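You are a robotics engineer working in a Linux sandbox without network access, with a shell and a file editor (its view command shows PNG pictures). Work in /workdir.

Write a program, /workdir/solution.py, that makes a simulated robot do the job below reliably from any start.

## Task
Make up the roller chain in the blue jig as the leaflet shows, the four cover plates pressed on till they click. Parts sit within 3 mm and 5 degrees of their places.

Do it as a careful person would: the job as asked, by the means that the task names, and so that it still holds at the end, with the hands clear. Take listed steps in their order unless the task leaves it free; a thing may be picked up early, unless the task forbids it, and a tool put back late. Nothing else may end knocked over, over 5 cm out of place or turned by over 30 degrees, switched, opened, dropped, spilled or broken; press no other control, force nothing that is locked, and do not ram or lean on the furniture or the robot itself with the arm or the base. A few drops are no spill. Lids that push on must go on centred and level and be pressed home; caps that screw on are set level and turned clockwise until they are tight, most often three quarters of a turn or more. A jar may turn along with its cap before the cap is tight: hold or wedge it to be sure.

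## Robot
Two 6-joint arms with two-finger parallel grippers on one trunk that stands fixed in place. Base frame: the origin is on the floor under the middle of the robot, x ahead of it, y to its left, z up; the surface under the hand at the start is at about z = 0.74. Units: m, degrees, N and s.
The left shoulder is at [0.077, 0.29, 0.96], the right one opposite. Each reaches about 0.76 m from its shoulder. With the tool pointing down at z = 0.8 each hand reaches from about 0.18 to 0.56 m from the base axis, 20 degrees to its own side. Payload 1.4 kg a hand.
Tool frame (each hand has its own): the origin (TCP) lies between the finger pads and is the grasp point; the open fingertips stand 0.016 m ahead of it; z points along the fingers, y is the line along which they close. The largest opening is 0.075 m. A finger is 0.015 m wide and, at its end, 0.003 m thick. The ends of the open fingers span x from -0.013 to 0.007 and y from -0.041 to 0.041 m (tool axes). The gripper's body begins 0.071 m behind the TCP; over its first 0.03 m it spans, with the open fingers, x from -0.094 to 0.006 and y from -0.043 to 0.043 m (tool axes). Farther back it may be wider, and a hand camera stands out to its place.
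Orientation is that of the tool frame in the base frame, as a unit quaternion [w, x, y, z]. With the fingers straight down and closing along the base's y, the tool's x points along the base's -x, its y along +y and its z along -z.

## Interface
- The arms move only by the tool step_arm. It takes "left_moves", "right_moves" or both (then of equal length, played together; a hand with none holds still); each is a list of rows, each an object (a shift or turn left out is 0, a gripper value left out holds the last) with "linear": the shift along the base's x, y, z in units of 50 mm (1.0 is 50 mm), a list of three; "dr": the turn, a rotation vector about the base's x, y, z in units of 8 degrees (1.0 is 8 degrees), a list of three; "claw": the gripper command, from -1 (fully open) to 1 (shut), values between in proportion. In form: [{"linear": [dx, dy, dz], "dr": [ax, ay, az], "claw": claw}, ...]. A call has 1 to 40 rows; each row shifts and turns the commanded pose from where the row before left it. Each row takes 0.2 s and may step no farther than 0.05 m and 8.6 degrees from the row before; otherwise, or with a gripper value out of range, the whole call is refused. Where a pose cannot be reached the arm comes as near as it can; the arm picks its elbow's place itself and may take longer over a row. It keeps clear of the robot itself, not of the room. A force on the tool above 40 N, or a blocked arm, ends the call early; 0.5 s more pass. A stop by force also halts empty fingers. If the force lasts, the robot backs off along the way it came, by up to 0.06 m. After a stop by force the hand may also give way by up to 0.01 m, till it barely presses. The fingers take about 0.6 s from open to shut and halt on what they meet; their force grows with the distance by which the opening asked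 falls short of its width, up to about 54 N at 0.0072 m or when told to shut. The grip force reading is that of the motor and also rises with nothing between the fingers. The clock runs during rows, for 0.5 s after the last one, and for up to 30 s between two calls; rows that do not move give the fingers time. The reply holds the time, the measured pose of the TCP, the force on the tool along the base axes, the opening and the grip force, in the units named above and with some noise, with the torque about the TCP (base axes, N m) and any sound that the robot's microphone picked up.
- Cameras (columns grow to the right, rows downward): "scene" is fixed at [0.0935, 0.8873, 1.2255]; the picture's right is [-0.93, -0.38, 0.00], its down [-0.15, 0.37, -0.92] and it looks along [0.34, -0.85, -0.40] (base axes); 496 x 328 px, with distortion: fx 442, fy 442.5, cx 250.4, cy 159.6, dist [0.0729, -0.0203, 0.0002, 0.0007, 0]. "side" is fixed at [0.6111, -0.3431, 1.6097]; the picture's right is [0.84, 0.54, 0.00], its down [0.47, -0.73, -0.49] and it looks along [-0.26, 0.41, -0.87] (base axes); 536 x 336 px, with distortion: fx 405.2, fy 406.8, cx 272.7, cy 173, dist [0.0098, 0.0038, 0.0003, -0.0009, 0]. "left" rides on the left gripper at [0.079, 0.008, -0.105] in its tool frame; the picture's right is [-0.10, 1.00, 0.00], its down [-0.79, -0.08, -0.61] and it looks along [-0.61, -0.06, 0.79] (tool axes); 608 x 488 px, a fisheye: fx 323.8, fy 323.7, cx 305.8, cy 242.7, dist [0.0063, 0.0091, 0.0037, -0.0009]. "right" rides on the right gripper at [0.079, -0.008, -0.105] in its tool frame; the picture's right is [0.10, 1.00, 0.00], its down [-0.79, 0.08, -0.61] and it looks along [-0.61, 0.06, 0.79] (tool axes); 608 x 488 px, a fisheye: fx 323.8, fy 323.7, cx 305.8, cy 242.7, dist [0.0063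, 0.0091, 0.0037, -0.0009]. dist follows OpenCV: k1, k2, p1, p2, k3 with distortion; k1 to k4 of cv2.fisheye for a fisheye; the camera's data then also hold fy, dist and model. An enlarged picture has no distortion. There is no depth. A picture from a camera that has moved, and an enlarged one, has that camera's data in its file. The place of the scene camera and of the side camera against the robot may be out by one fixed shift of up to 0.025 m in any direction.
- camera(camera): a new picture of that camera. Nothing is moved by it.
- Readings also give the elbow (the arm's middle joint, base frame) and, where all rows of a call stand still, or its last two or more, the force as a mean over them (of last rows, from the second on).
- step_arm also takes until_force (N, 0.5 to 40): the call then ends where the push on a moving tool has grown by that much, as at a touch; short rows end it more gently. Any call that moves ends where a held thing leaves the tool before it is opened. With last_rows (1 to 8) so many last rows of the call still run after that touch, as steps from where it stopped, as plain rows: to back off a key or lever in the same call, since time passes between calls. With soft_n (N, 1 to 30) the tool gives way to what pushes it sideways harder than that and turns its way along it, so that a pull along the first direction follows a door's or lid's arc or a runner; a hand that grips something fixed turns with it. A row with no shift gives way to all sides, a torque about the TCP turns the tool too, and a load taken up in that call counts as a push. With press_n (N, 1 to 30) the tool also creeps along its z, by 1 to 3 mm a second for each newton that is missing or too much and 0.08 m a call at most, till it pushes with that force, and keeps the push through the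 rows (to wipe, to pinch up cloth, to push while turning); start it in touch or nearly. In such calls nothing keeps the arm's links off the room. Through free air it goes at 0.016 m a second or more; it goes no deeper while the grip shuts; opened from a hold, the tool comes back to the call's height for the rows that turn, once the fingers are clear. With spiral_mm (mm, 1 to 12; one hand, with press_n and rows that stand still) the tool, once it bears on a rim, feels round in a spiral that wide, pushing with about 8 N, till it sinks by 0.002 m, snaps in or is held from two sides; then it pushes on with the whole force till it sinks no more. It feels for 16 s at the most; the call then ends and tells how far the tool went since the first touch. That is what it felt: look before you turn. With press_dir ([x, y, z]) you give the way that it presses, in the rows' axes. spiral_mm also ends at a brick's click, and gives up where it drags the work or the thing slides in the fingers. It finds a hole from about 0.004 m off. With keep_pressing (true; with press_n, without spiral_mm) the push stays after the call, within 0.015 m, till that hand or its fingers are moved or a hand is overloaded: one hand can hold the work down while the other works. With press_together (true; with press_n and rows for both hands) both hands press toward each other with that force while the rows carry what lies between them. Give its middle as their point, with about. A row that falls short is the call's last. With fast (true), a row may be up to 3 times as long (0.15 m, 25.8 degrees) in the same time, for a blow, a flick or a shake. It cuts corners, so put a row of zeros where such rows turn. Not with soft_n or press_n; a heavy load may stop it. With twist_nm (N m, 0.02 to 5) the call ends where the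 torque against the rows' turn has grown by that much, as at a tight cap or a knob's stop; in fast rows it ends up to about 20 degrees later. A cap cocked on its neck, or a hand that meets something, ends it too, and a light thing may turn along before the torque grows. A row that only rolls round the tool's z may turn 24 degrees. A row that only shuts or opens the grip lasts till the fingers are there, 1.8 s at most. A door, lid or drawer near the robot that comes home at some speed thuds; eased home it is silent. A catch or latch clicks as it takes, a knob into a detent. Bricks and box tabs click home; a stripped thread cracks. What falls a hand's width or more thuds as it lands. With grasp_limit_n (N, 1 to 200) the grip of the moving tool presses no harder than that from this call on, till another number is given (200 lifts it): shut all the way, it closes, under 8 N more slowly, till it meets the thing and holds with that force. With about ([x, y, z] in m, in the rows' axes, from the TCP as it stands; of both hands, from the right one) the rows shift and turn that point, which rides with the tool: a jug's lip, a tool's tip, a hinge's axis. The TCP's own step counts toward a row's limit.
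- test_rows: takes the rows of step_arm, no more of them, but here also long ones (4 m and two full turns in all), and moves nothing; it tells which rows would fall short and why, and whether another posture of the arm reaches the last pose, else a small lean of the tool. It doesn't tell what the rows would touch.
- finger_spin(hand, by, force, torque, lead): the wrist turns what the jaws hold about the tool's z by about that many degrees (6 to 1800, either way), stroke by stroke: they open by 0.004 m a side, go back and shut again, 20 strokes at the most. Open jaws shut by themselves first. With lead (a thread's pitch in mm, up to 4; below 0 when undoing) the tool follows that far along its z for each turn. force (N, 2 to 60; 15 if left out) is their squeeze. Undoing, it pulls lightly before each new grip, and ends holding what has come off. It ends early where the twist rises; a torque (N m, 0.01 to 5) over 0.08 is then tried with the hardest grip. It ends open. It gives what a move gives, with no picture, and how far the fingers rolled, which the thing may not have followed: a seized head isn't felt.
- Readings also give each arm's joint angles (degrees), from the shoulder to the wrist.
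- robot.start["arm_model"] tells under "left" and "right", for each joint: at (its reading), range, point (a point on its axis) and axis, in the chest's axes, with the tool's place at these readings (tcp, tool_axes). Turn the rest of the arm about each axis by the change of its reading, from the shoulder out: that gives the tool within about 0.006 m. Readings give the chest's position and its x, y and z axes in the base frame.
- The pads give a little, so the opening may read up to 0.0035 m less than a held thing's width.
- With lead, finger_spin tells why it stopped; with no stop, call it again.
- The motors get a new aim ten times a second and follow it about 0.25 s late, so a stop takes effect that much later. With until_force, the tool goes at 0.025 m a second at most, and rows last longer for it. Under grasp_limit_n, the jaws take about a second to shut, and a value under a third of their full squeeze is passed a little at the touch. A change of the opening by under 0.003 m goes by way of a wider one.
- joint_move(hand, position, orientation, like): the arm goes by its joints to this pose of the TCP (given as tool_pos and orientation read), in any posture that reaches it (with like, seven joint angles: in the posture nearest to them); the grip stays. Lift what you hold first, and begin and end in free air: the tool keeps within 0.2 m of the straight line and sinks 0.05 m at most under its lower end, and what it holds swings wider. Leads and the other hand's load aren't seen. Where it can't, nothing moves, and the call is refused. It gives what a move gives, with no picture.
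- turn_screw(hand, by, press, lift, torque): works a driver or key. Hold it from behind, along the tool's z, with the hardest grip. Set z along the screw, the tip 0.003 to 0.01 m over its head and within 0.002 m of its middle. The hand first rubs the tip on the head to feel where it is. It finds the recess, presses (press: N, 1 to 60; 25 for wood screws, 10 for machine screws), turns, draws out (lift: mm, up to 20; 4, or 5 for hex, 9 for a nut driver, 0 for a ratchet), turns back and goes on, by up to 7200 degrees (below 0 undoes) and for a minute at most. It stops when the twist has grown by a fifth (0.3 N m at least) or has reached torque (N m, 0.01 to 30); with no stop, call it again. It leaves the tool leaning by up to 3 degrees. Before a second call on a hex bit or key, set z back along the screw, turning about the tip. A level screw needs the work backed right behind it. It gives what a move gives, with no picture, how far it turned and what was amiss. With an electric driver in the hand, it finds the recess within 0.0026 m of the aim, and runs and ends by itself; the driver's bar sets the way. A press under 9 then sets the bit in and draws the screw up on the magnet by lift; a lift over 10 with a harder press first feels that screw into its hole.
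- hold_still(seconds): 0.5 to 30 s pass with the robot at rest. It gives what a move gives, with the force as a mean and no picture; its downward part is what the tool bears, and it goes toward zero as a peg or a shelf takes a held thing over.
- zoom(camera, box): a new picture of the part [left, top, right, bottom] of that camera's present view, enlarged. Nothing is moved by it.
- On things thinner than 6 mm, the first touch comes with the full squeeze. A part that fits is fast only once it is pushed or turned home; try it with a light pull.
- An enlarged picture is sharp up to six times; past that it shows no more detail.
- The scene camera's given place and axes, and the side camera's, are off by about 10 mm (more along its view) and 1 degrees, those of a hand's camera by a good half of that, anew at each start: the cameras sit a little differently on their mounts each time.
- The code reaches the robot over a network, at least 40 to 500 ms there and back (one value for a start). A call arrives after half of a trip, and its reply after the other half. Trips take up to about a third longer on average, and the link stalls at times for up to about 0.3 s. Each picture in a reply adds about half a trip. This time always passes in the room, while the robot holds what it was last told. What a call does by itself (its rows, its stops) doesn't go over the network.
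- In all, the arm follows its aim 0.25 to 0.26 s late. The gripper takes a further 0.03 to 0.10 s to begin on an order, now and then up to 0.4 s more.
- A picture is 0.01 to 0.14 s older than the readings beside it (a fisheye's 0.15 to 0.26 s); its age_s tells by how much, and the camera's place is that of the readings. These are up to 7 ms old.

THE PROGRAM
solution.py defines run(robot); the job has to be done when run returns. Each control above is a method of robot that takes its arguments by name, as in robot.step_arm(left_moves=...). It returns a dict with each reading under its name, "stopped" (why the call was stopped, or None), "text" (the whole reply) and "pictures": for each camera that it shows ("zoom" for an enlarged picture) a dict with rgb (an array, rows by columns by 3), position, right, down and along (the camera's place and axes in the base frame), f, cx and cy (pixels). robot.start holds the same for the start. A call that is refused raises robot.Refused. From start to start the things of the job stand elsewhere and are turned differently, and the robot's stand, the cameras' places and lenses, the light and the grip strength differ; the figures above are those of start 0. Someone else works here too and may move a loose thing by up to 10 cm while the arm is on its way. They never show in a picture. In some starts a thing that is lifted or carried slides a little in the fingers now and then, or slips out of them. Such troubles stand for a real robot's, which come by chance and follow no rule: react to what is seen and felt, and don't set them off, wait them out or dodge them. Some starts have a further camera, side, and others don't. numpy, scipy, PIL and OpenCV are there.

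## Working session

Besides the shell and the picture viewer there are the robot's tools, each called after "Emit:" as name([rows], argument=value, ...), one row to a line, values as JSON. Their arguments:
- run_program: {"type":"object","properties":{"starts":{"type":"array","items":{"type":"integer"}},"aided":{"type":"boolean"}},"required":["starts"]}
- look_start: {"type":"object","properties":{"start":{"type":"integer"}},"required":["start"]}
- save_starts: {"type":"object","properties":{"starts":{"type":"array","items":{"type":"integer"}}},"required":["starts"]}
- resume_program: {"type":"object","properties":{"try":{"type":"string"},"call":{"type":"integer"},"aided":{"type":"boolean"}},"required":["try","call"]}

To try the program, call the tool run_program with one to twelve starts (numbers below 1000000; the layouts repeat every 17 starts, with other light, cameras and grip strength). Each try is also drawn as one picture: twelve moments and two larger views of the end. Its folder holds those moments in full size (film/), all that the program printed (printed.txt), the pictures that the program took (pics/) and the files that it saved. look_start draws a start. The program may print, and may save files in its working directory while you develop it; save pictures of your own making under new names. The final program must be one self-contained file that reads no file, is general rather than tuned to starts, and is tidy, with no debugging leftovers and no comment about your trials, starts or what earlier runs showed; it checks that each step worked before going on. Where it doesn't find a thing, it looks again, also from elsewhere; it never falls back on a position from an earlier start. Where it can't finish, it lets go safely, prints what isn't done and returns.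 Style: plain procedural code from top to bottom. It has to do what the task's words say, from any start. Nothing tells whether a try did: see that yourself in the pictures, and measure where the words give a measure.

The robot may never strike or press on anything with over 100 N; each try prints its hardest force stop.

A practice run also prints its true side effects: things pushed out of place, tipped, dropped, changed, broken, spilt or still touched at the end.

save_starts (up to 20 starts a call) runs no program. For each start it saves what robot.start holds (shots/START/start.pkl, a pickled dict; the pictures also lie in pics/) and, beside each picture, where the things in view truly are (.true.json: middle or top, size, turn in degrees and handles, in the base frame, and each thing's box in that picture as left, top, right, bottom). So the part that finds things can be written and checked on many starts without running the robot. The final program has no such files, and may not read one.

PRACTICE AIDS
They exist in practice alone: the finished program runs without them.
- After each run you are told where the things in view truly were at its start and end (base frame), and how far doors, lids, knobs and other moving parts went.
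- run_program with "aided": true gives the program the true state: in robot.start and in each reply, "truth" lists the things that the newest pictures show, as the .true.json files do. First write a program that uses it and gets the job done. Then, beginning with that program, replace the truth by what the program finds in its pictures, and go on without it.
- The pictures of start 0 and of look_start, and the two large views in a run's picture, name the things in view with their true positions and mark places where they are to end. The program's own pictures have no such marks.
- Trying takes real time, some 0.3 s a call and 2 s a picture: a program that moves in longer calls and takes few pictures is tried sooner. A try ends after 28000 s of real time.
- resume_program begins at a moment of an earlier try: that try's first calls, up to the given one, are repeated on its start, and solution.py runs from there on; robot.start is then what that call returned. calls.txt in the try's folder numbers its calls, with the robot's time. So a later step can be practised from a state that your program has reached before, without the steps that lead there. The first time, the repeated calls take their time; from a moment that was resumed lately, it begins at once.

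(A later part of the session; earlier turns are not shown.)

Emit:
run_program(starts=[2,6,12,5,7,8,10,13,26,18,23,40])

```text
start 2: the program ran to its end; ended at 844 s after 473 calls; force stops 0; side effects: none; picture: runs/024_start2/film.png
truly, at the start (base frame, m): pin link middle [0.461, 0.048, 0.76], turned 100.0 degrees; pin link middle [0.384, 0.357, 0.76], turned 55.0 degrees; pin link middle [0.628, 0.318, 0.76], turned 173.0 degrees; pin link middle [0.526, 0.279, 0.76], turned -65.0 degrees; roller link middle [0.534, 0.367, 0.754], turned -90.0 degrees; roller link middle [0.596, 0.149, 0.754], turned -81.0 degrees; roller link middle [0.431, -0.029, 0.754], turned 17.0 degrees; roller link middle [0.449, 0.265, 0.754], turned 104.0 degrees; roller link middle [0.597, -0.031, 0.754], turned 159.0 degrees; cover plate middle [0.427, -0.179, 0.757], turned -77.0 degrees; cover plate middle [0.484, -0.168, 0.757], turned -82.0 degrees; cover plate middle [0.541, -0.157, 0.757], turned -78.0 degrees; cover plate middle [0.598, -0.147, 0.757], turned -76.0 degrees; cover plate rest middle [0.512, -0.163, 0.747], turned 11.0 degrees; small thread die middle [0.44, 0.46, 0.745], turned -102.0 degrees; largest thread die middle [0.535, 0.455, 0.749], turned -80.0 degrees
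truly, at the end (base frame, m): pin link middle [0.535, 0.091, 0.767], turned 90.0 degrees; pin link middle [0.535, 0.155, 0.767], turned 91.0 degrees; pin link middle [0.535, -0.036, 0.767], turned 89.0 degrees; pin link middle [0.535, 0.027, 0.767], turned -90.0 degrees; roller link middle [0.535, 0.187, 0.765], turned -89.0 degrees; roller link middle [0.535, 0.059, 0.765], turned -90.0 degrees; roller link middle [0.534, -0.068, 0.765], turned -89.0 degrees; roller link middle [0.535, 0.123, 0.765], turned 89.0 degrees; roller link middle [0.535, -0.004, 0.765], turned 90.0 degrees; cover plate middle [0.535, -0.036, 0.781], turned -92.0 degrees; cover plate middle [0.535, 0.027, 0.781], turned -91.0 degrees; cover plate middle [0.535, 0.091, 0.781], turned -91.0 degrees; cover plate middle [0.535, 0.155, 0.781], turned -89.0 degrees; small thread die middle [0.44, 0.46, 0.745], turned -102.0 degrees; large thread die middle [0.465, 0.535, 0.747], turned -91.0 degrees; largest thread die middle [0.535, 0.455, 0.749], turned -80.0 degrees
A pin link slipped out of the left hand.
A roller link slipped out of the left hand.
A roller link slipped out of the right hand.
A roller link slipped out of the left hand.
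calls 473 sim 844.1 real 1404 cpu 218

start 6: the program ran to its end; ended at 818 s after 535 calls; force stops 0; side effects: none; picture: runs/024_start6/film.png
truly, at the start (base frame, m): pin link middle [0.664, 0.078, 0.76], turned -95.0 degrees; pin link middle [0.463, 0.375, 0.76], turned -70.0 degrees; pin link middle [0.518, 0.115, 0.76], turned -153.0 degrees; pin link middle [0.395, 0.269, 0.76], turned -94.0 degrees; roller link middle [0.545, 0.255, 0.754], turned 171.0 degrees; roller link middle [0.463, 0.212, 0.754], turned -69.0 degrees; roller link middle [0.436, 0.039, 0.754], turned 158.0 degrees; roller link middle [0.687, -0.204, 0.754], turned 177.0 degrees; roller link middle [0.503, -0.074, 0.754], turned 139.0 degrees; cover plate middle [0.427, -0.215, 0.757], turned -83.0 degrees; cover plate middle [0.485, -0.21, 0.757], turned -88.0 degrees; cover plate middle [0.543, -0.205, 0.757], turned -84.0 degrees; cover plate middle [0.6, -0.2, 0.757], turned -82.0 degrees; cover plate rest middle [0.514, -0.207, 0.747], turned 5.0 degrees; small thread die middle [0.49, 0.46, 0.745], turned -102.0 degrees
truly, at the end (base frame, m): pin link middle [0.585, 0.027, 0.767], turned -90.0 degrees; pin link middle [0.585, 0.091, 0.767], turned -90.0 degrees; pin link middle [0.585, -0.036, 0.767], turned -90.0 degrees; pin link middle [0.585, 0.155, 0.767], turned -90.0 degrees; roller link middle [0.584, 0.123, 0.765], turned 90.0 degrees; roller link middle [0.585, 0.059, 0.765], turned -90.0 degrees; roller link middle [0.585, -0.068, 0.765], turned 91.0 degrees; roller link middle [0.585, 0.187, 0.765], turned -91.0 degrees; roller link middle [0.584, -0.004, 0.765], turned 90.0 degrees; cover plate middle [0.585, -0.036,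 0.781], turned -90.0 degrees; cover plate middle [0.585, 0.155, 0.781], turned -90.0 degrees; cover plate middle [0.585, 0.027, 0.781], turned -90.0 degrees; cover plate middle [0.585, 0.091, 0.781], turned -90.0 degrees; small thread die middle [0.49, 0.46, 0.745], turned -102.0 degrees; large thread die middle [0.515, 0.535, 0.747], turned -91.0 degrees; cover plate rest middle [0.514, -0.207, 0.747], turned 5.0 degrees
A pin link slipped out of the left hand.
A pin link slipped out of the left hand.
A cover plate slipped out of the right hand.
calls 535 sim 818.2 real 1367 cpu 156

start 12: the program ran to its end; ended at 977 s after 587 calls; force stops 0; side effects: none; picture: runs/024_start12/film.png
truly, at the start (base frame, m): pin link middle [0.462, 0.041, 0.76], turned 48.0 degrees; pin link middle [0.735, 0.186, 0.76], turned 151.0 degrees; pin link middle [0.365, -0.032, 0.76], turned 129.0 degrees; pin link middle [0.541, 0.193, 0.76], turned -175.0 degrees; roller link middle [0.422, 0.152, 0.754], turned 58.0 degrees; roller link middle [0.456, -0.088, 0.754], turned 65.0 degrees; roller link middle [0.364, -0.168, 0.754], turned 139.0 degrees; roller link middle [0.595, 0.084, 0.754], turned -72.0 degrees; roller link middle [0.598, -0.124, 0.754], turned 98.0 degrees; cover plate middle [0.379, -0.243, 0.757], turned -108.0 degrees; cover plate middle [0.433, -0.263, 0.757], turned -113.0 degrees; cover plate middle [0.488, -0.283, 0.757], turned -109.0 degrees; cover plate middle [0.542, -0.304, 0.757], turned -107.0 degrees; cover plate rest middle [0.461, -0.273, 0.747], turned -20.0 degrees; small thread die middle [0.44, 0.36, 0.745], turned -102.0 degrees; largest thread die middle [0.535, 0.355, 0.749], turned -80.0 degrees
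truly, at the end (base frame, m): pin link middle [0.535, 0.055, 0.767], turned 90.0 degrees; pin link middle [0.535, -0.009, 0.767], turned -91.0 degrees; pin link middle [0.535, -0.136, 0.767], turned 90.0 degrees; pin link middle [0.534, -0.073, 0.767], turned -90.0 degrees; roller link middle [0.535, 0.087, 0.765], turned 89.0 degrees; roller link middle [0.535, -0.105, 0.765], turned 89.0 degrees; roller link middle [0.535, -0.168, 0.765], turned 92.0 degrees; roller link middle [0.535, 0.023, 0.765], turned -90.0 degrees; roller link middle [0.535, -0.041, 0.765], turned 89.0 degrees; cover plate middle [0.535, -0.136, 0.781], turned -91.0 degrees; cover plate middle [0.535, -0.009, 0.781], turned -91.0 degrees; cover plate middle [0.534, -0.073, 0.781], turned -90.0 degrees; cover plate middle [0.535, 0.055, 0.781], turned -90.0 degrees; small thread die middle [0.44, 0.36, 0.745], turned -102.0 degrees; large thread die middle [0.465, 0.435, 0.747], turned -91.0 degrees; cover plate rest middle [0.461, -0.273, 0.747], turned -20.0 degrees
A pin link slipped out of the left hand.
A pin link slipped out of the left hand.
A pin link slipped out of the left hand.
A pin link slipped out of the right hand.
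calls 587 sim 977.4 real 1542 cpu 199

start 5: the program ran to its end; ended at 893 s after 504 calls; force stops 0; side effects: none; picture: runs/024_start5/film.png
truly, at the start (base frame, m): pin link middle [0.369, 0.159, 0.76], turned 61.0 degrees; pin link middle [0.602, 0.333, 0.76], turned 120.0 degrees; pin link middle [0.424, 0.367, 0.76], turned 30.0 degrees; pin link middle [0.595, 0.146, 0.76], turned 13.0 degrees; roller link middle [0.469, 0.233, 0.754], turned -40.0 degrees; roller link middle [0.354, 0.254, 0.754], turned -55.0 degrees; roller link middle [0.434, -0.033, 0.754], turned -95.0 degrees; roller link middle [0.617, -0.084, 0.754], turned 74.0 degrees; roller link middle [0.448, 0.06, 0.754], turned -110.0 degrees; cover plate middle [0.379, -0.232, 0.757], turned -74.0 degrees; cover plate middle [0.435, -0.219, 0.757], turned -79.0 degrees; cover plate middle [0.491, -0.205, 0.757], turned -75.0 degrees; cover plate middle [0.548, -0.192, 0.757], turned -73.0 degrees; cover plate rest middle [0.463, -0.212, 0.747], turned 14.0 degrees; small thread die middle [0.44, 0.46, 0.745], turned -102.0 degrees; large thread die middle [0.465, 0.535, 0.747], turned -91.0 degrees
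truly, at the end (base frame, m): pin link middle [0.535, 0.091, 0.767], turned 90.0 degrees; pin link middle [0.535, 0.027, 0.767], turned 90.0 degrees; pin link middle [0.535, 0.154, 0.767], turned 89.0 degrees; pin link middle [0.536, -0.036, 0.767], turned 90.0 degrees; roller link middle [0.535, 0.059, 0.765], turned -91.0 degrees; roller link middle [0.535, 0.123, 0.765], turned -90.0 degrees; roller link middle [0.535, 0.186, 0.765], turned -90.0 degrees; roller link middle [0.535, -0.004, 0.765], turned 91.0 degrees; roller link middle [0.535, -0.068, 0.765], turned -90.0 degrees; cover plate middle [0.535, -0.036, 0.781], turned -91.0 degrees; cover plate middle [0.534, 0.027, 0.781], turned -90.0 degrees; cover plate middle [0.535, 0.091, 0.781], turned -90.0 degrees; cover plate middle [0.535, 0.155, 0.781], turned -91.0 degrees; small thread die middle [0.44, 0.46, 0.745], turned -102.0 degrees; large thread die middle [0.465, 0.535, 0.747], turned -91.0 degrees; largest thread die middle [0.535, 0.455, 0.749], turned -80.0 degrees
A pin link slipped out of the left hand.
A roller link slipped out of the left hand.
A roller link slipped out of the left hand.
calls 504 sim 893.1 real 1487 cpu 204

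start 7: the program ran to its end; ended at 1166 s after 585 calls; force stops 0; side effects: none; picture: runs/024_start7/film.png
truly, at the start (base frame, m): pin link middle [0.536, 0.126, 0.76], turned 107.0 degrees; pin link middle [0.613, 0.089, 0.76], turned -133.0 degrees; pin link middle [0.399, 0.245, 0.76], turned -169.0 degrees; pin link middle [0.381, -0.129, 0.76], turned -61.0 degrees; roller link middle [0.704, 0.227, 0.754], turned -151.0 degrees; roller link middle [0.614, -0.088, 0.754], turned 58.0 degrees; roller link middle [0.391, 0.088, 0.754], turned 18.0 degrees; roller link middle [0.356, -0.384, 0.754], turned -109.0 degrees; roller link middle [0.383, -0.218, 0.754], turned 96.0 degrees; cover plate middle [0.444, -0.359, 0.757], turned -83.0 degrees; cover plate middle [0.501, -0.354, 0.757], turned -88.0 degrees; cover plate middle [0.559, -0.35, 0.757], turned -84.0 degrees; cover plate middle [0.617, -0.345, 0.757], turned -82.0 degrees; large thread die middle [0.465, 0.385, 0.747], turned -91.0 degrees; small thread die middle [0.44, 0.31, 0.745], turned -102.0 degrees; largest thread die middle [0.535, 0.305, 0.749], turned -80.0 degrees
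truly, at the end (base frame, m): pin link middle [0.535, -0.059, 0.767], turned 89.0 degrees; pin link middle [0.535, -0.186, 0.767], turned -90.0 degrees; pin link middle [0.534, 0.005, 0.767], turned -90.0 degrees; pin link middle [0.534, -0.123, 0.767], turned -90.0 degrees; roller link middle [0.535, 0.037, 0.765], turned 88.0 degrees; roller link middle [0.535, -0.027, 0.765], turned 91.0 degrees; roller link middle [0.534, -0.091, 0.765], turned -90.0 degrees; roller link middle [0.535, -0.155, 0.765], turned -90.0 degrees; roller link middle [0.535, -0.218, 0.765], turned 90.0 degrees; cover plate middle [0.534, -0.123, 0.781], turned -90.0 degrees; cover plate middle [0.535, -0.186, 0.781], turned -91.0 degrees; cover plate middle [0.535, -0.059, 0.781], turned -91.0 degrees; cover plate middle [0.534, 0.005, 0.781], turned -90.0 degrees; small thread die middle [0.44, 0.31, 0.745], turned -102.0 degrees; large thread die middle [0.465, 0.385, 0.747], turned -91.0 degrees; cover plate rest middle [0.53, -0.352, 0.747], turned 5.0 degrees
A pin link slipped out of the left hand.
A pin link slipped out of the left hand.
A roller link slipped out of the left hand.
A cover plate slipped out of the right hand.
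calls 585 sim 1166.1 real 1649 cpu 177

start 8: the program ran to its end; ended at 959 s after 529 calls; force stops 0; side effects: none; picture: runs/024_start8/film.png
truly, at the start (base frame, m): pin link middle [0.465, 0.216, 0.76], turned 65.0 degrees; pin link middle [0.6, 0.259, 0.76], turned 128.0 degrees; pin link middle [0.786, 0.305, 0.76], turned 112.0 degrees; pin link middle [0.436, 0.308, 0.76], turned 125.0 degrees; roller link middle [0.511, 0.069, 0.754], turned 25.0 degrees; roller link middle [0.456, -0.017, 0.754], turned -86.0 degrees; roller link middle [0.521, -0.115, 0.754], turned 175.0 degrees; roller link middle [0.65, 0.004, 0.754], turned -87.0 degrees; roller link middle [0.423, -0.125, 0.754], turned -3.0 degrees; cover plate middle [0.434, -0.239, 0.757], turned -83.0 degrees; cover plate middle [0.491, -0.234, 0.757], turned -88.0 degrees; cover plate middle [0.549, -0.229, 0.757], turned -84.0 degrees; cover plate middle [0.607, -0.224, 0.757], turned -82.0 degrees; cover plate rest middle [0.52, -0.232, 0.747], turned 5.0 degrees
truly, at the end (base frame, m): pin link middle [0.585, 0.105, 0.767], turned 91.0 degrees; pin link middle [0.585, -0.023, 0.767], turned 90.0 degrees; pin link middle [0.585, -0.086, 0.767], turned 89.0 degrees; pin link middle [0.585, 0.042, 0.767], turned 89.0 degrees; roller link middle [0.585, 0.137, 0.765], turned 90.0 degrees; roller link middle [0.585, -0.054, 0.765], turned -90.0 degrees; roller link middle [0.584, -0.118, 0.765], turned 90.0 degrees; roller link middle [0.585, 0.01, 0.765], turned -90.0 degrees; roller link middle [0.586, 0.073, 0.765], turned 91.0 degrees; cover plate middle [0.584, -0.086, 0.781], turned -90.0 degrees; cover plate middle [0.585, -0.023, 0.781],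 turned -90.0 degrees; cover plate middle [0.585, 0.042, 0.781], turned -91.0 degrees; cover plate middle [0.585, 0.105, 0.781], turned -89.0 degrees; small thread die middle [0.49, 0.41, 0.745], turned -102.0 degrees; large thread die middle [0.515, 0.485, 0.747], turned -91.0 degrees; cover plate rest middle [0.52, -0.232, 0.747], turned 5.0 degrees
A cover plate slipped out of the right hand.
calls 529 sim 959.3 real 1385 cpu 134

start 10: the program ran to its end; ended at 1000 s after 593 calls; force stops 0; side effects: none; picture: runs/024_start10/film.png
truly, at the start (base frame, m): pin link middle [0.568, 0.373, 0.76], turned 37.0 degrees; pin link middle [0.441, 0.299, 0.76], turned 84.0 degrees; pin link middle [0.528, 0.295, 0.76], turned 98.0 degrees; pin link middle [0.385, 0.203, 0.76], turned 165.0 degrees; roller link middle [0.671, 0.357, 0.754], turned -98.0 degrees; roller link middle [0.623, 0.078, 0.754], turned 112.0 degrees; roller link middle [0.377, 0.047, 0.754], turned 67.0 degrees; roller link middle [0.462, 0.129, 0.754], turned -164.0 degrees; roller link middle [0.372, -0.12, 0.754], turned 167.0 degrees; cover plate middle [0.384, -0.216, 0.757], turned -94.0 degrees; cover plate middle [0.442, -0.222, 0.757], turned -99.0 degrees; cover plate middle [0.5, -0.228, 0.757], turned -95.0 degrees; cover plate middle [0.558, -0.233, 0.757], turned -93.0 degrees; cover plate rest middle [0.471, -0.225, 0.747], turned -6.0 degrees; small thread die middle [0.44, 0.46, 0.745], turned -102.0 degrees; largest thread die middle [0.535, 0.455, 0.749], turned -80.0 degrees
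truly, at the end (base frame, m): pin link middle [0.535, -0.036, 0.767], turned 90.0 degrees; pin link middle [0.535, 0.092, 0.767], turned 90.0 degrees; pin link middle [0.535, 0.156, 0.767], turned 89.0 degrees; pin link middle [0.535, 0.028, 0.767], turned -89.0 degrees; roller link middle [0.535, -0.004, 0.765], turned -90.0 degrees; roller link middle [0.535, -0.068, 0.765], turned 89.0 degrees; roller link middle [0.534, 0.187, 0.765], turned 92.0 degrees; roller link middle [0.535, 0.124, 0.765], turned -90.0 degrees; roller link middle [0.535, 0.06, 0.765], turned -91.0 degrees; cover plate middle [0.535, -0.036, 0.781], turned -91.0 degrees; cover plate middle [0.535, 0.028, 0.781], turned -90.0 degrees; cover plate middle [0.535, 0.092, 0.781], turned 90.0 degrees; cover plate middle [0.535, 0.156, 0.781], turned -90.0 degrees; small thread die middle [0.44, 0.46, 0.745], turned -102.0 degrees; large thread die middle [0.465, 0.535, 0.747], turned -91.0 degrees; largest thread die middle [0.535, 0.455, 0.749], turned -80.0 degrees
A cover plate slipped out of the right hand.
A cover plate slipped out of the right hand.
A cover plate slipped out of the right hand.
calls 593 sim 999.6 real 1541 cpu 156

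start 13: the program ran to its end; ended at 1120 s after 636 calls; force stops 0; side effects: none; picture: runs/024_start13/film.png
truly, at the start (base frame, m): pin link middle [0.478, 0.335, 0.76], turned 92.0 degrees; pin link middle [0.423, 0.323, 0.76], turned -90.0 degrees; pin link middle [0.385, 0.132, 0.76], turned -107.0 degrees; pin link middle [0.559, 0.266, 0.76], turned 96.0 degrees; roller link middle [0.687, 0.281, 0.754], turned 137.0 degrees; roller link middle [0.595, 0.077, 0.754], turned 28.0 degrees; roller link middle [0.459, 0.056, 0.754], turned -142.0 degrees; roller link middle [0.457, -0.017, 0.754], turned -11.0 degrees; roller link middle [0.394, -0.099, 0.754], turned 177.0 degrees; cover plate middle [0.384, -0.235, 0.757], turned -96.0 degrees; cover plate middle [0.442, -0.243, 0.757], turned -101.0 degrees; cover plate middle [0.499, -0.251, 0.757], turned -97.0 degrees; cover plate middle [0.557, -0.259, 0.757], turned -95.0 degrees; small thread die middle [0.44, 0.41, 0.745], turned -102.0 degrees; large thread die middle [0.465, 0.485, 0.747], turned -91.0 degrees; cover plate rest middle [0.471, -0.247, 0.747], turned -8.0 degrees
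truly, at the end (base frame, m): pin link middle [0.535, -0.086, 0.767], turned 89.0 degrees; pin link middle [0.535, 0.041, 0.767], turned -91.0 degrees; pin link middle [0.535, -0.023, 0.767], turned -91.0 degrees; pin link middle [0.535, 0.106, 0.767], turned 89.0 degrees; roller link middle [0.535, 0.073, 0.765], turned 89.0 degrees; roller link middle [0.535, 0.009, 0.765], turned 90.0 degrees; roller link middle [0.535, 0.137, 0.765], turned -89.0 degrees; roller link middle [0.535, -0.118, 0.765], turned -90.0 degrees; roller link middle [0.535, -0.055, 0.765], turned 89.0 degrees; cover plate middle [0.535, -0.086, 0.781], turned -91.0 degrees; cover plate middle [0.535, -0.023, 0.781], turned -91.0 degrees; cover plate middle [0.535, 0.041, 0.781], turned -91.0 degrees; cover plate middle [0.535, 0.106, 0.781], turned -91.0 degrees; small thread die middle [0.44, 0.41, 0.745], turned -102.0 degrees; large thread die middle [0.465, 0.485, 0.747], turned -91.0 degrees; cover plate rest middle [0.471, -0.247, 0.747], turned -8.0 degrees
A pin link slipped out of the left hand.
A pin link slipped out of the right hand.
A roller link slipped out of the left hand.
calls 636 sim 1119.9 real 1735 cpu 223

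start 26: the program ran to its end; ended at 844 s after 479 calls; force stops 0; side effects: none; picture: runs/024_start26/film.png
truly, at the start (base frame, m): pin link middle [0.359, 0.265, 0.76], turned 3.0 degrees; pin link middle [0.571, 0.236, 0.76], turned -170.0 degrees; pin link middle [0.331, 0.362, 0.76], turned 99.0 degrees; pin link middle [0.537, 0.064, 0.76], turned -110.0 degrees; roller link middle [0.608, 0.333, 0.754], turned -164.0 degrees; roller link middle [0.319, -0.017, 0.754], turned -104.0 degrees; roller link middle [0.405, 0.172, 0.754], turned 60.0 degrees; roller link middle [0.575, -0.087, 0.754], turned -101.0 degrees; roller link middle [0.656, -0.269, 0.754], turned -103.0 degrees; cover plate middle [0.357, -0.245, 0.757], turned -79.0 degrees; cover plate middle [0.414, -0.236, 0.757], turned -84.0 degrees; cover plate middle [0.471, -0.227, 0.757], turned -80.0 degrees; cover plate middle [0.528, -0.218, 0.757], turned -78.0 degrees; small thread die middle [0.39, 0.41, 0.745], turned -102.0 degrees; cover plate rest middle [0.443, -0.231, 0.747], turned 9.0 degrees; largest thread die middle [0.485, 0.405, 0.749], turned -80.0 degrees
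truly, at the end (base frame, m): pin link middle [0.485, 0.041, 0.767], turned 89.0 degrees; pin link middle [0.485, -0.086, 0.767], turned -89.0 degrees; pin link middle [0.485, 0.105, 0.767], turned 91.0 degrees; pin link middle [0.485, -0.023, 0.767], turned -90.0 degrees; roller link middle [0.485, 0.136, 0.765], turned 88.0 degrees; roller link middle [0.485, -0.118, 0.765], turned -90.0 degrees; roller link middle [0.486, 0.072, 0.765], turned 90.0 degrees; roller link middle [0.485, 0.009, 0.765], turned -91.0 degrees; roller link middle [0.485, -0.054, 0.765], turned -89.0 degrees; cover plate middle [0.485, -0.086, 0.781], turned -89.0 degrees; cover plate middle [0.485, -0.023, 0.781], turned -91.0 degrees; cover plate middle [0.485, 0.041, 0.781], turned -91.0 degrees; cover plate middle [0.485, 0.105, 0.781], turned -90.0 degrees; small thread die middle [0.39, 0.41, 0.745], turned -102.0 degrees; large thread die middle [0.415, 0.485, 0.747], turned -91.0 degrees; largest thread die middle [0.485, 0.405, 0.749], turned -80.0 degrees
A pin link slipped out of the left hand.
A pin link slipped out of the left hand.
A roller link slipped out of the left hand.
calls 479 sim 843.5 real 1237 cpu 137

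start 18: the program ran to its end; ended at 789 s after 547 calls; force stops 0; side effects: none; picture: runs/024_start18/film.png
truly, at the start (base frame, m): pin link middle [0.373, 0.152, 0.76], turned -64.0 degrees; pin link middle [0.613, 0.427, 0.76], turned 1.0 degrees; pin link middle [0.391, 0.304, 0.76], turned -131.0 degrees; pin link middle [0.506, 0.361, 0.76], turned -85.0 degrees; roller link middle [0.605, 0.058, 0.754], turned 17.0 degrees; roller link middle [0.415, -0.129, 0.754], turned 67.0 degrees; roller link middle [0.605, -0.044, 0.754], turned 171.0 degrees; roller link middle [0.587, 0.212, 0.754], turned 119.0 degrees; roller link middle [0.442, 0.017, 0.754], turned 72.0 degrees; cover plate middle [0.4, -0.208, 0.757], turned -85.0 degrees; cover plate middle [0.458, -0.205, 0.757], turned -90.0 degrees; cover plate middle [0.516, -0.202, 0.757], turned -86.0 degrees; cover plate middle [0.574, -0.199, 0.757], turned -84.0 degrees; cover plate rest middle [0.487, -0.204, 0.747], turned 3.0 degrees; small thread die middle [0.44, 0.46, 0.745], turned -102.0 degrees; leaflet middle [0.724, 0.06, 0.887], turned -90.0 degrees
truly, at the end (base frame, m): pin link middle [0.535, 0.091, 0.767], turned -90.0 degrees; pin link middle [0.535, -0.036, 0.767], turned -90.0 degrees; pin link middle [0.535, 0.155, 0.767], turned -90.0 degrees; pin link middle [0.535, 0.027, 0.767], turned -90.0 degrees; roller link middle [0.535, 0.123, 0.765], turned 89.0 degrees; roller link middle [0.535, -0.068, 0.765], turned 90.0 degrees; roller link middle [0.535, -0.004, 0.765], turned 90.0 degrees; roller link middle [0.535, 0.059, 0.765], turned 90.0 degrees; roller link middle [0.535, 0.186, 0.765], turned 90.0 degrees; cover plate middle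 [0.535, -0.036, 0.781], turned -90.0 degrees; cover plate middle [0.535, 0.027, 0.781], turned -90.0 degrees; cover plate middle [0.535, 0.091, 0.781], turned -89.0 degrees; cover plate middle [0.535, 0.155, 0.781], turned -89.0 degrees; small thread die middle [0.44, 0.46, 0.745], turned -102.0 degrees; large thread die middle [0.465, 0.535, 0.747], turned -91.0 degrees; largest thread die middle [0.535, 0.455, 0.749], turned -80.0 degrees
A pin link slipped out of the left hand.
A pin link slipped out of the left hand.
A pin link slipped out of the left hand.
calls 547 sim 788.6 real 1328 cpu 137

start 23: the program ran to its end; ended at 1105 s after 649 calls; force stops 0; side effects: none; picture: runs/024_start23/film.png
truly, at the start (base frame, m): pin link middle [0.664, 0.078, 0.76], turned -95.0 degrees; pin link middle [0.463, 0.375, 0.76], turned -70.0 degrees; pin link middle [0.518, 0.115, 0.76], turned -153.0 degrees; pin link middle [0.395, 0.269, 0.76], turned -94.0 degrees; roller link middle [0.545, 0.255, 0.754], turned 171.0 degrees; roller link middle [0.463, 0.212, 0.754], turned -69.0 degrees; roller link middle [0.436, 0.039, 0.754], turned 158.0 degrees; roller link middle [0.687, -0.204, 0.754], turned 177.0 degrees; roller link middle [0.503, -0.074, 0.754], turned 139.0 degrees; cover plate middle [0.427, -0.215, 0.757], turned -83.0 degrees; cover plate middle [0.485, -0.21, 0.757], turned -88.0 degrees; cover plate middle [0.543, -0.205, 0.757], turned -84.0 degrees; cover plate middle [0.6, -0.2, 0.757], turned -82.0 degrees; small thread die middle [0.49, 0.46, 0.745], turned -102.0 degrees; large thread die middle [0.515, 0.535, 0.747], turned -91.0 degrees; cover plate rest middle [0.514, -0.207, 0.747], turned 5.0 degrees
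truly, at the end (base frame, m): pin link middle [0.584, -0.036, 0.767], turned -90.0 degrees; pin link middle [0.585, 0.027, 0.767], turned 90.0 degrees; pin link middle [0.585, 0.156, 0.767], turned -90.0 degrees; pin link middle [0.585, 0.092, 0.767], turned -91.0 degrees; roller link middle [0.585, 0.188, 0.765], turned 90.0 degrees; roller link middle [0.586, 0.124, 0.765], turned -89.0 degrees; roller link middle [0.585, 0.06, 0.765], turned -91.0 degrees; roller link middle [0.585, -0.068, 0.765], turned 90.0 degrees; roller link middle [0.585, -0.004, 0.765], turned 90.0 degrees; cover plate middle [0.585, 0.156, 0.781], turned -90.0 degrees; cover plate middle [0.584, -0.036, 0.781], turned -90.0 degrees; cover plate middle [0.585, 0.027, 0.781], turned -90.0 degrees; cover plate middle [0.585, 0.092, 0.781], turned -91.0 degrees; small thread die middle [0.49, 0.46, 0.745], turned -102.0 degrees; large thread die middle [0.515, 0.535, 0.747], turned -91.0 degrees; cover plate rest middle [0.514, -0.207, 0.747], turned 5.0 degrees
A pin link slipped out of the left hand.
A pin link slipped out of the left hand.
A cover plate slipped out of the right hand.
calls 649 sim 1105.1 real 1723 cpu 213

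start 40: the program ran to its end; ended at 934 s after 604 calls; force stops 0; side effects: none; picture: runs/024_start40/film.png
truly, at the start (base frame, m): pin link middle [0.664, 0.078, 0.76], turned -95.0 degrees; pin link middle [0.463, 0.375, 0.76], turned -70.0 degrees; pin link middle [0.518, 0.115, 0.76], turned -153.0 degrees; pin link middle [0.395, 0.269, 0.76], turned -94.0 degrees; roller link middle [0.545, 0.255, 0.754], turned 171.0 degrees; roller link middle [0.463, 0.212, 0.754], turned -69.0 degrees; roller link middle [0.436, 0.039, 0.754], turned 158.0 degrees; roller link middle [0.687, -0.204, 0.754], turned 177.0 degrees; roller link middle [0.503, -0.074, 0.754], turned 139.0 degrees; cover plate middle [0.427, -0.215, 0.757], turned -83.0 degrees; cover plate middle [0.485, -0.21, 0.757], turned -88.0 degrees; cover plate middle [0.543, -0.205, 0.757], turned -84.0 degrees; cover plate middle [0.6, -0.2, 0.757], turned -82.0 degrees; cover plate rest middle [0.514, -0.207, 0.747], turned 5.0 degrees; small thread die middle [0.49, 0.46, 0.745], turned -102.0 degrees
truly, at the end (base frame, m): pin link middle [0.585, -0.036, 0.767], turned -91.0 degrees; pin link middle [0.585, 0.092, 0.767], turned 92.0 degrees; pin link middle [0.585, 0.028, 0.767], turned 89.0 degrees; pin link middle [0.585, 0.156, 0.767], turned -90.0 degrees; roller link middle [0.585, 0.188, 0.765], turned 90.0 degrees; roller link middle [0.586, 0.06, 0.765], turned -90.0 degrees; roller link middle [0.584, 0.123, 0.765], turned -91.0 degrees; roller link middle [0.584, -0.068, 0.765], turned -91.0 degrees; roller link middle [0.585, -0.004, 0.765], turned 91.0 degrees; cover plate middle [0.585, -0.036, 0.781], turned -91.0 degrees; cover plate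 middle [0.585, 0.028, 0.781], turned -91.0 degrees; cover plate middle [0.585, 0.156, 0.781], turned -90.0 degrees; cover plate middle [0.585, 0.092, 0.781], turned -88.0 degrees; small thread die middle [0.49, 0.46, 0.745], turned -102.0 degrees; large thread die middle [0.515, 0.535, 0.747], turned -91.0 degrees; cover plate rest middle [0.514, -0.207, 0.747], turned 5.0 degrees
A pin link slipped out of the left hand.
A pin link slipped out of the left hand.
A pin link slipped out of the left hand.
calls 604 sim 933.8 real 1558 cpu 213
```

```bash
cd /workdir && ls && ls runs | tail -15 && python3 dev/sm.py 024; grep -c UNSETTLED runs/024*/log.txt; wc -l src/*; cat build.sh
```

```text
build.sh
dev
pics
runs
shots
solution.py
src
start0
023_start4
023_start6
023_start9
024_start10
024_start12
024_start13
024_start18
024_start2
024_start23
024_start26
024_start40
024_start5
024_start6
024_start7
024_start8
024_start10  S pL10:1 pL15:1 pL25:1 pL35:4 rL15:1 rL20:1 rL35:3 rL10:1 rL45:1 cR25[DROP@359][PUT-FAIL0@361] K I cR25[DROP@386][PUT-FAIL0@388] K I cL25:3 cR35[DROP@443][PUT-FAIL0@445] K I cL45x>dn I cL15:2 cR35:1 P+38.5 P+38.5 P+38.7 P+38.6 || calls 593 sim 999.6 real 1541 cpu 156
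024_start12  S pR10:1 pL20:4 pL30[DROP@81][PUT-FAIL0@83] K I pR25x>dn I pR20:1 pL52x>dn pL30[SLIP@187][DROP@187][PUT-FAIL0@189] K I pL30[DROP@212][PUT-FAIL0@214] K I pL35>dn I pR45>dn pR25[SLIP@285][PUT-FAIL0@285] K I pR25:1 rR15:1 rR25:1 rL35:1 rR10:1 rL20:1 cR15:1 cR20:1 cR30:1 cR40:6 P+38.5 P+38.6 P+38.3 P+38.9 || calls 587 sim 977.4 real 1542 cpu 199
024_start13  S pL15:1 pL25:1 pL35[DROP@84][PUT-FAIL0@86] K I pL5>dn pR15[DROP@141][PUT-FAIL0@143] K I pR15>dn I pR15:1 pL35:1 rR20:1 rL35:1 rL45x>dn rL20[DROP@349][PUT-FAIL0@351] K I rL35>dn I rL20:1 rR15:1 rL15:3 cR20:1 cR25:1 cR35:1 cR45:1 P+38.2 P+38.2 P+38.6 P+38.6 || calls 636 sim 1119.9 real 1735 cpu 223
024_start18  S pL10[DROP@27][PUT-FAIL0@29] K I pL10:1 pL15:1 pL25[DROP@103][PUT-FAIL0@105] K I pL20:1 pL25x[DROP@159][DOWN-FAIL@161] K I pL35:1 rL20:1 rL40:2 rR45:1 rL10:1 rR20:1 cR25:1 cR35:1 cR45:1 cR15>dn cL10:2 P+38.7 P+38.7 P+38.7 P+38.8 || calls 547 sim 788.6 real 1328 cpu 137
024_start2  S pL10[DROP@33][PUT-FAIL0@35] K I pL10:1 pL15:1 pL20:1 pL25x>dn pL35:1 rL15[DROP@171][PUT-FAIL0@173] K I rR57[SLIP@195][DOWN-FAIL@195] K I rL15[DROP@218][PUT-FAIL0@220] K I rL25:1 rR40:1 rL10:1 rR20:1 cR25:1 cR35:1 cR45:2 cR25>dn cL10:2 P+38.7 P+39.1 P+38.5 P+39.0 || calls 473 sim 844.1 real 1404 cpu 218
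024_start23  S pL20:1 pL25[DROP@68][PUT-FAIL0@70] K I pL52>dn pL25:1 pL35:2 pL45[DROP@177][PUT-FAIL0@179] K I pR45>dn pL-25x>dn pR35:1 rL25[TAKE-FAIL@270] rL25:1 rL30:1 rR35x>dn rR40:1 rL20:1 rR30:1 cR35[DROP@469][PUT-FAIL0@471] K I cL30:2 cR35:1 cR45:1 cR25>dn cL30:2 P+38.5 P+38.6 P+38.6 P+38.4 || calls 649 sim 1105.1 real 1723 cpu 213
024_start26  S pL10:1 pL10:1 pL20[DROP@96][PUT-FAIL0@98] K I pL20[DROP@115][PUT-FAIL0@117] K I pL20:1 pL35:1 rR25:1 rL10:4 rL25x[DROP@265][DOWN-FAIL@267] K I rR52x>dn rR10:1 rR5:1 rL25:1 cR10:1 cR15:1 cR25:1 cR40:1 P+39.0 P+38.3 P+38.1 P+39.2 || calls 479 sim 843.5 real 1237 cpu 137
024_start40  S pL25:1 pL25[DROP@51][PUT-FAIL0@53] K I pL5x>dn pL25[DROP@100][PUT-FAIL0@102] K I pL25x[DROP@122][DOWN-FAIL@124] K I pL25:1 pL35:1 pL45:1 rL25:1 rL30:1 rR35x>dn rR40:2 rL20:1 rR30:1 cR35:1 cR45:1 cR10>dn cL20:2 cR20>dn cL30:2 P+38.6 P+38.6 P+38.8 P+38.4 || calls 604 sim 933.8 real 1558 cpu 213
024_start5  S pL10:1 pL15:1 pL20:1 pL30[DROP@108][PUT-FAIL0@110] K I pL30:1 rL10[DROP@170][PUT-FAIL0@172] K I rL52[DROP@206][DOWN-FAIL@208] K I rL10:1 rL15:1 rR40:3 rL10:1 rR20:1 cR25:1 cR35:1 cR45:1 cR15>dn cL10:2 P+38.7 P+38.6 P+38.5 P+39.1 || calls 504 sim 893.1 real 1487 cpu 204
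024_start6  S pL20[TAKE-FAIL@18] pL25:2 pL25[DROP@59][PUT-FAIL0@61] K I pL25:1 pL45:1 pL45[DROP@129][PUT-FAIL0@131] K I pL45:1 rL25:1 rL30:1 rR35x>dn rR40:1 rL20:1 rR30:1 cR35:1 cR45[DROP@365][PUT-FAIL0@367] K I cR5x>dn cL20:2 cR45:1 cR25>dn cL30:2 P+38.8 P+38.7 P+38.4 P+38.5 || calls 535 sim 818.2 real 1367 cpu 156
024_start7  S pR15:1 pL30[SLIP@66][PUT-FAIL0@66] K I pL30[DROP@96][PUT-FAIL0@98] K I pR20:4 pL30:1 pR35:1 rR15:1 rR20:1 rR45:1 rR10:1 rL52>dn rL25[DROP@341][PUT-FAIL0@343] K I rL45>dn rL25[TAKE-FAIL@387] rL35:1 cR10:1 cR15:1 cR20[thud@476][DROP@476][PUT-FAIL0@478] K I cR20:2 cR30:1 P+38.5 P+38.6 P+38.5 P+38.7 || calls 585 sim 1166.1 real 1649 cpu 177
024_start8  S pL25:2 pL30:2 pL40:3 pL61x>dn pR30:1 rL30:1 rR35:1 rL45:2 rL25:1 rR25:1 cR30:1 cR40:1 cR45:1 cR25[DROP@436][DOWN-FAIL@438] K I cL25:2 P+38.4 P+38.8 P+38.6 P+38.4 || calls 529 sim 959.3 real 1385 cpu 134
runs/024_start10/log.txt:85
runs/024_start12/log.txt:41
runs/024_start13/log.txt:51
runs/024_start18/log.txt:81
runs/024_start2/log.txt:26
runs/024_start23/log.txt:81
runs/024_start26/log.txt:33
runs/024_start40/log.txt:84
runs/024_start5/log.txt:40
runs/024_start6/log.txt:57
runs/024_start7/log.txt:56
runs/024_start8/log.txt:59
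  103 src/a_geometry.py
  185 src/b_shapes.py
  141 src/c_camera.py
  127 src/d_calibration.py
  253 src/e_finding.py
  256 src/f_planning.py
  223 src/g_moving.py
  195 src/h_handling.py
  104 src/i_job.py
 1587 total
#!/bin/sh
cd /workdir; cat src/[a-z]_*.py $@ > solution.py; python3 -c "import ast;ast.parse(open('solution.py').read())"; python3 -m pyflakes solution.py 2>/dev/null | head
```

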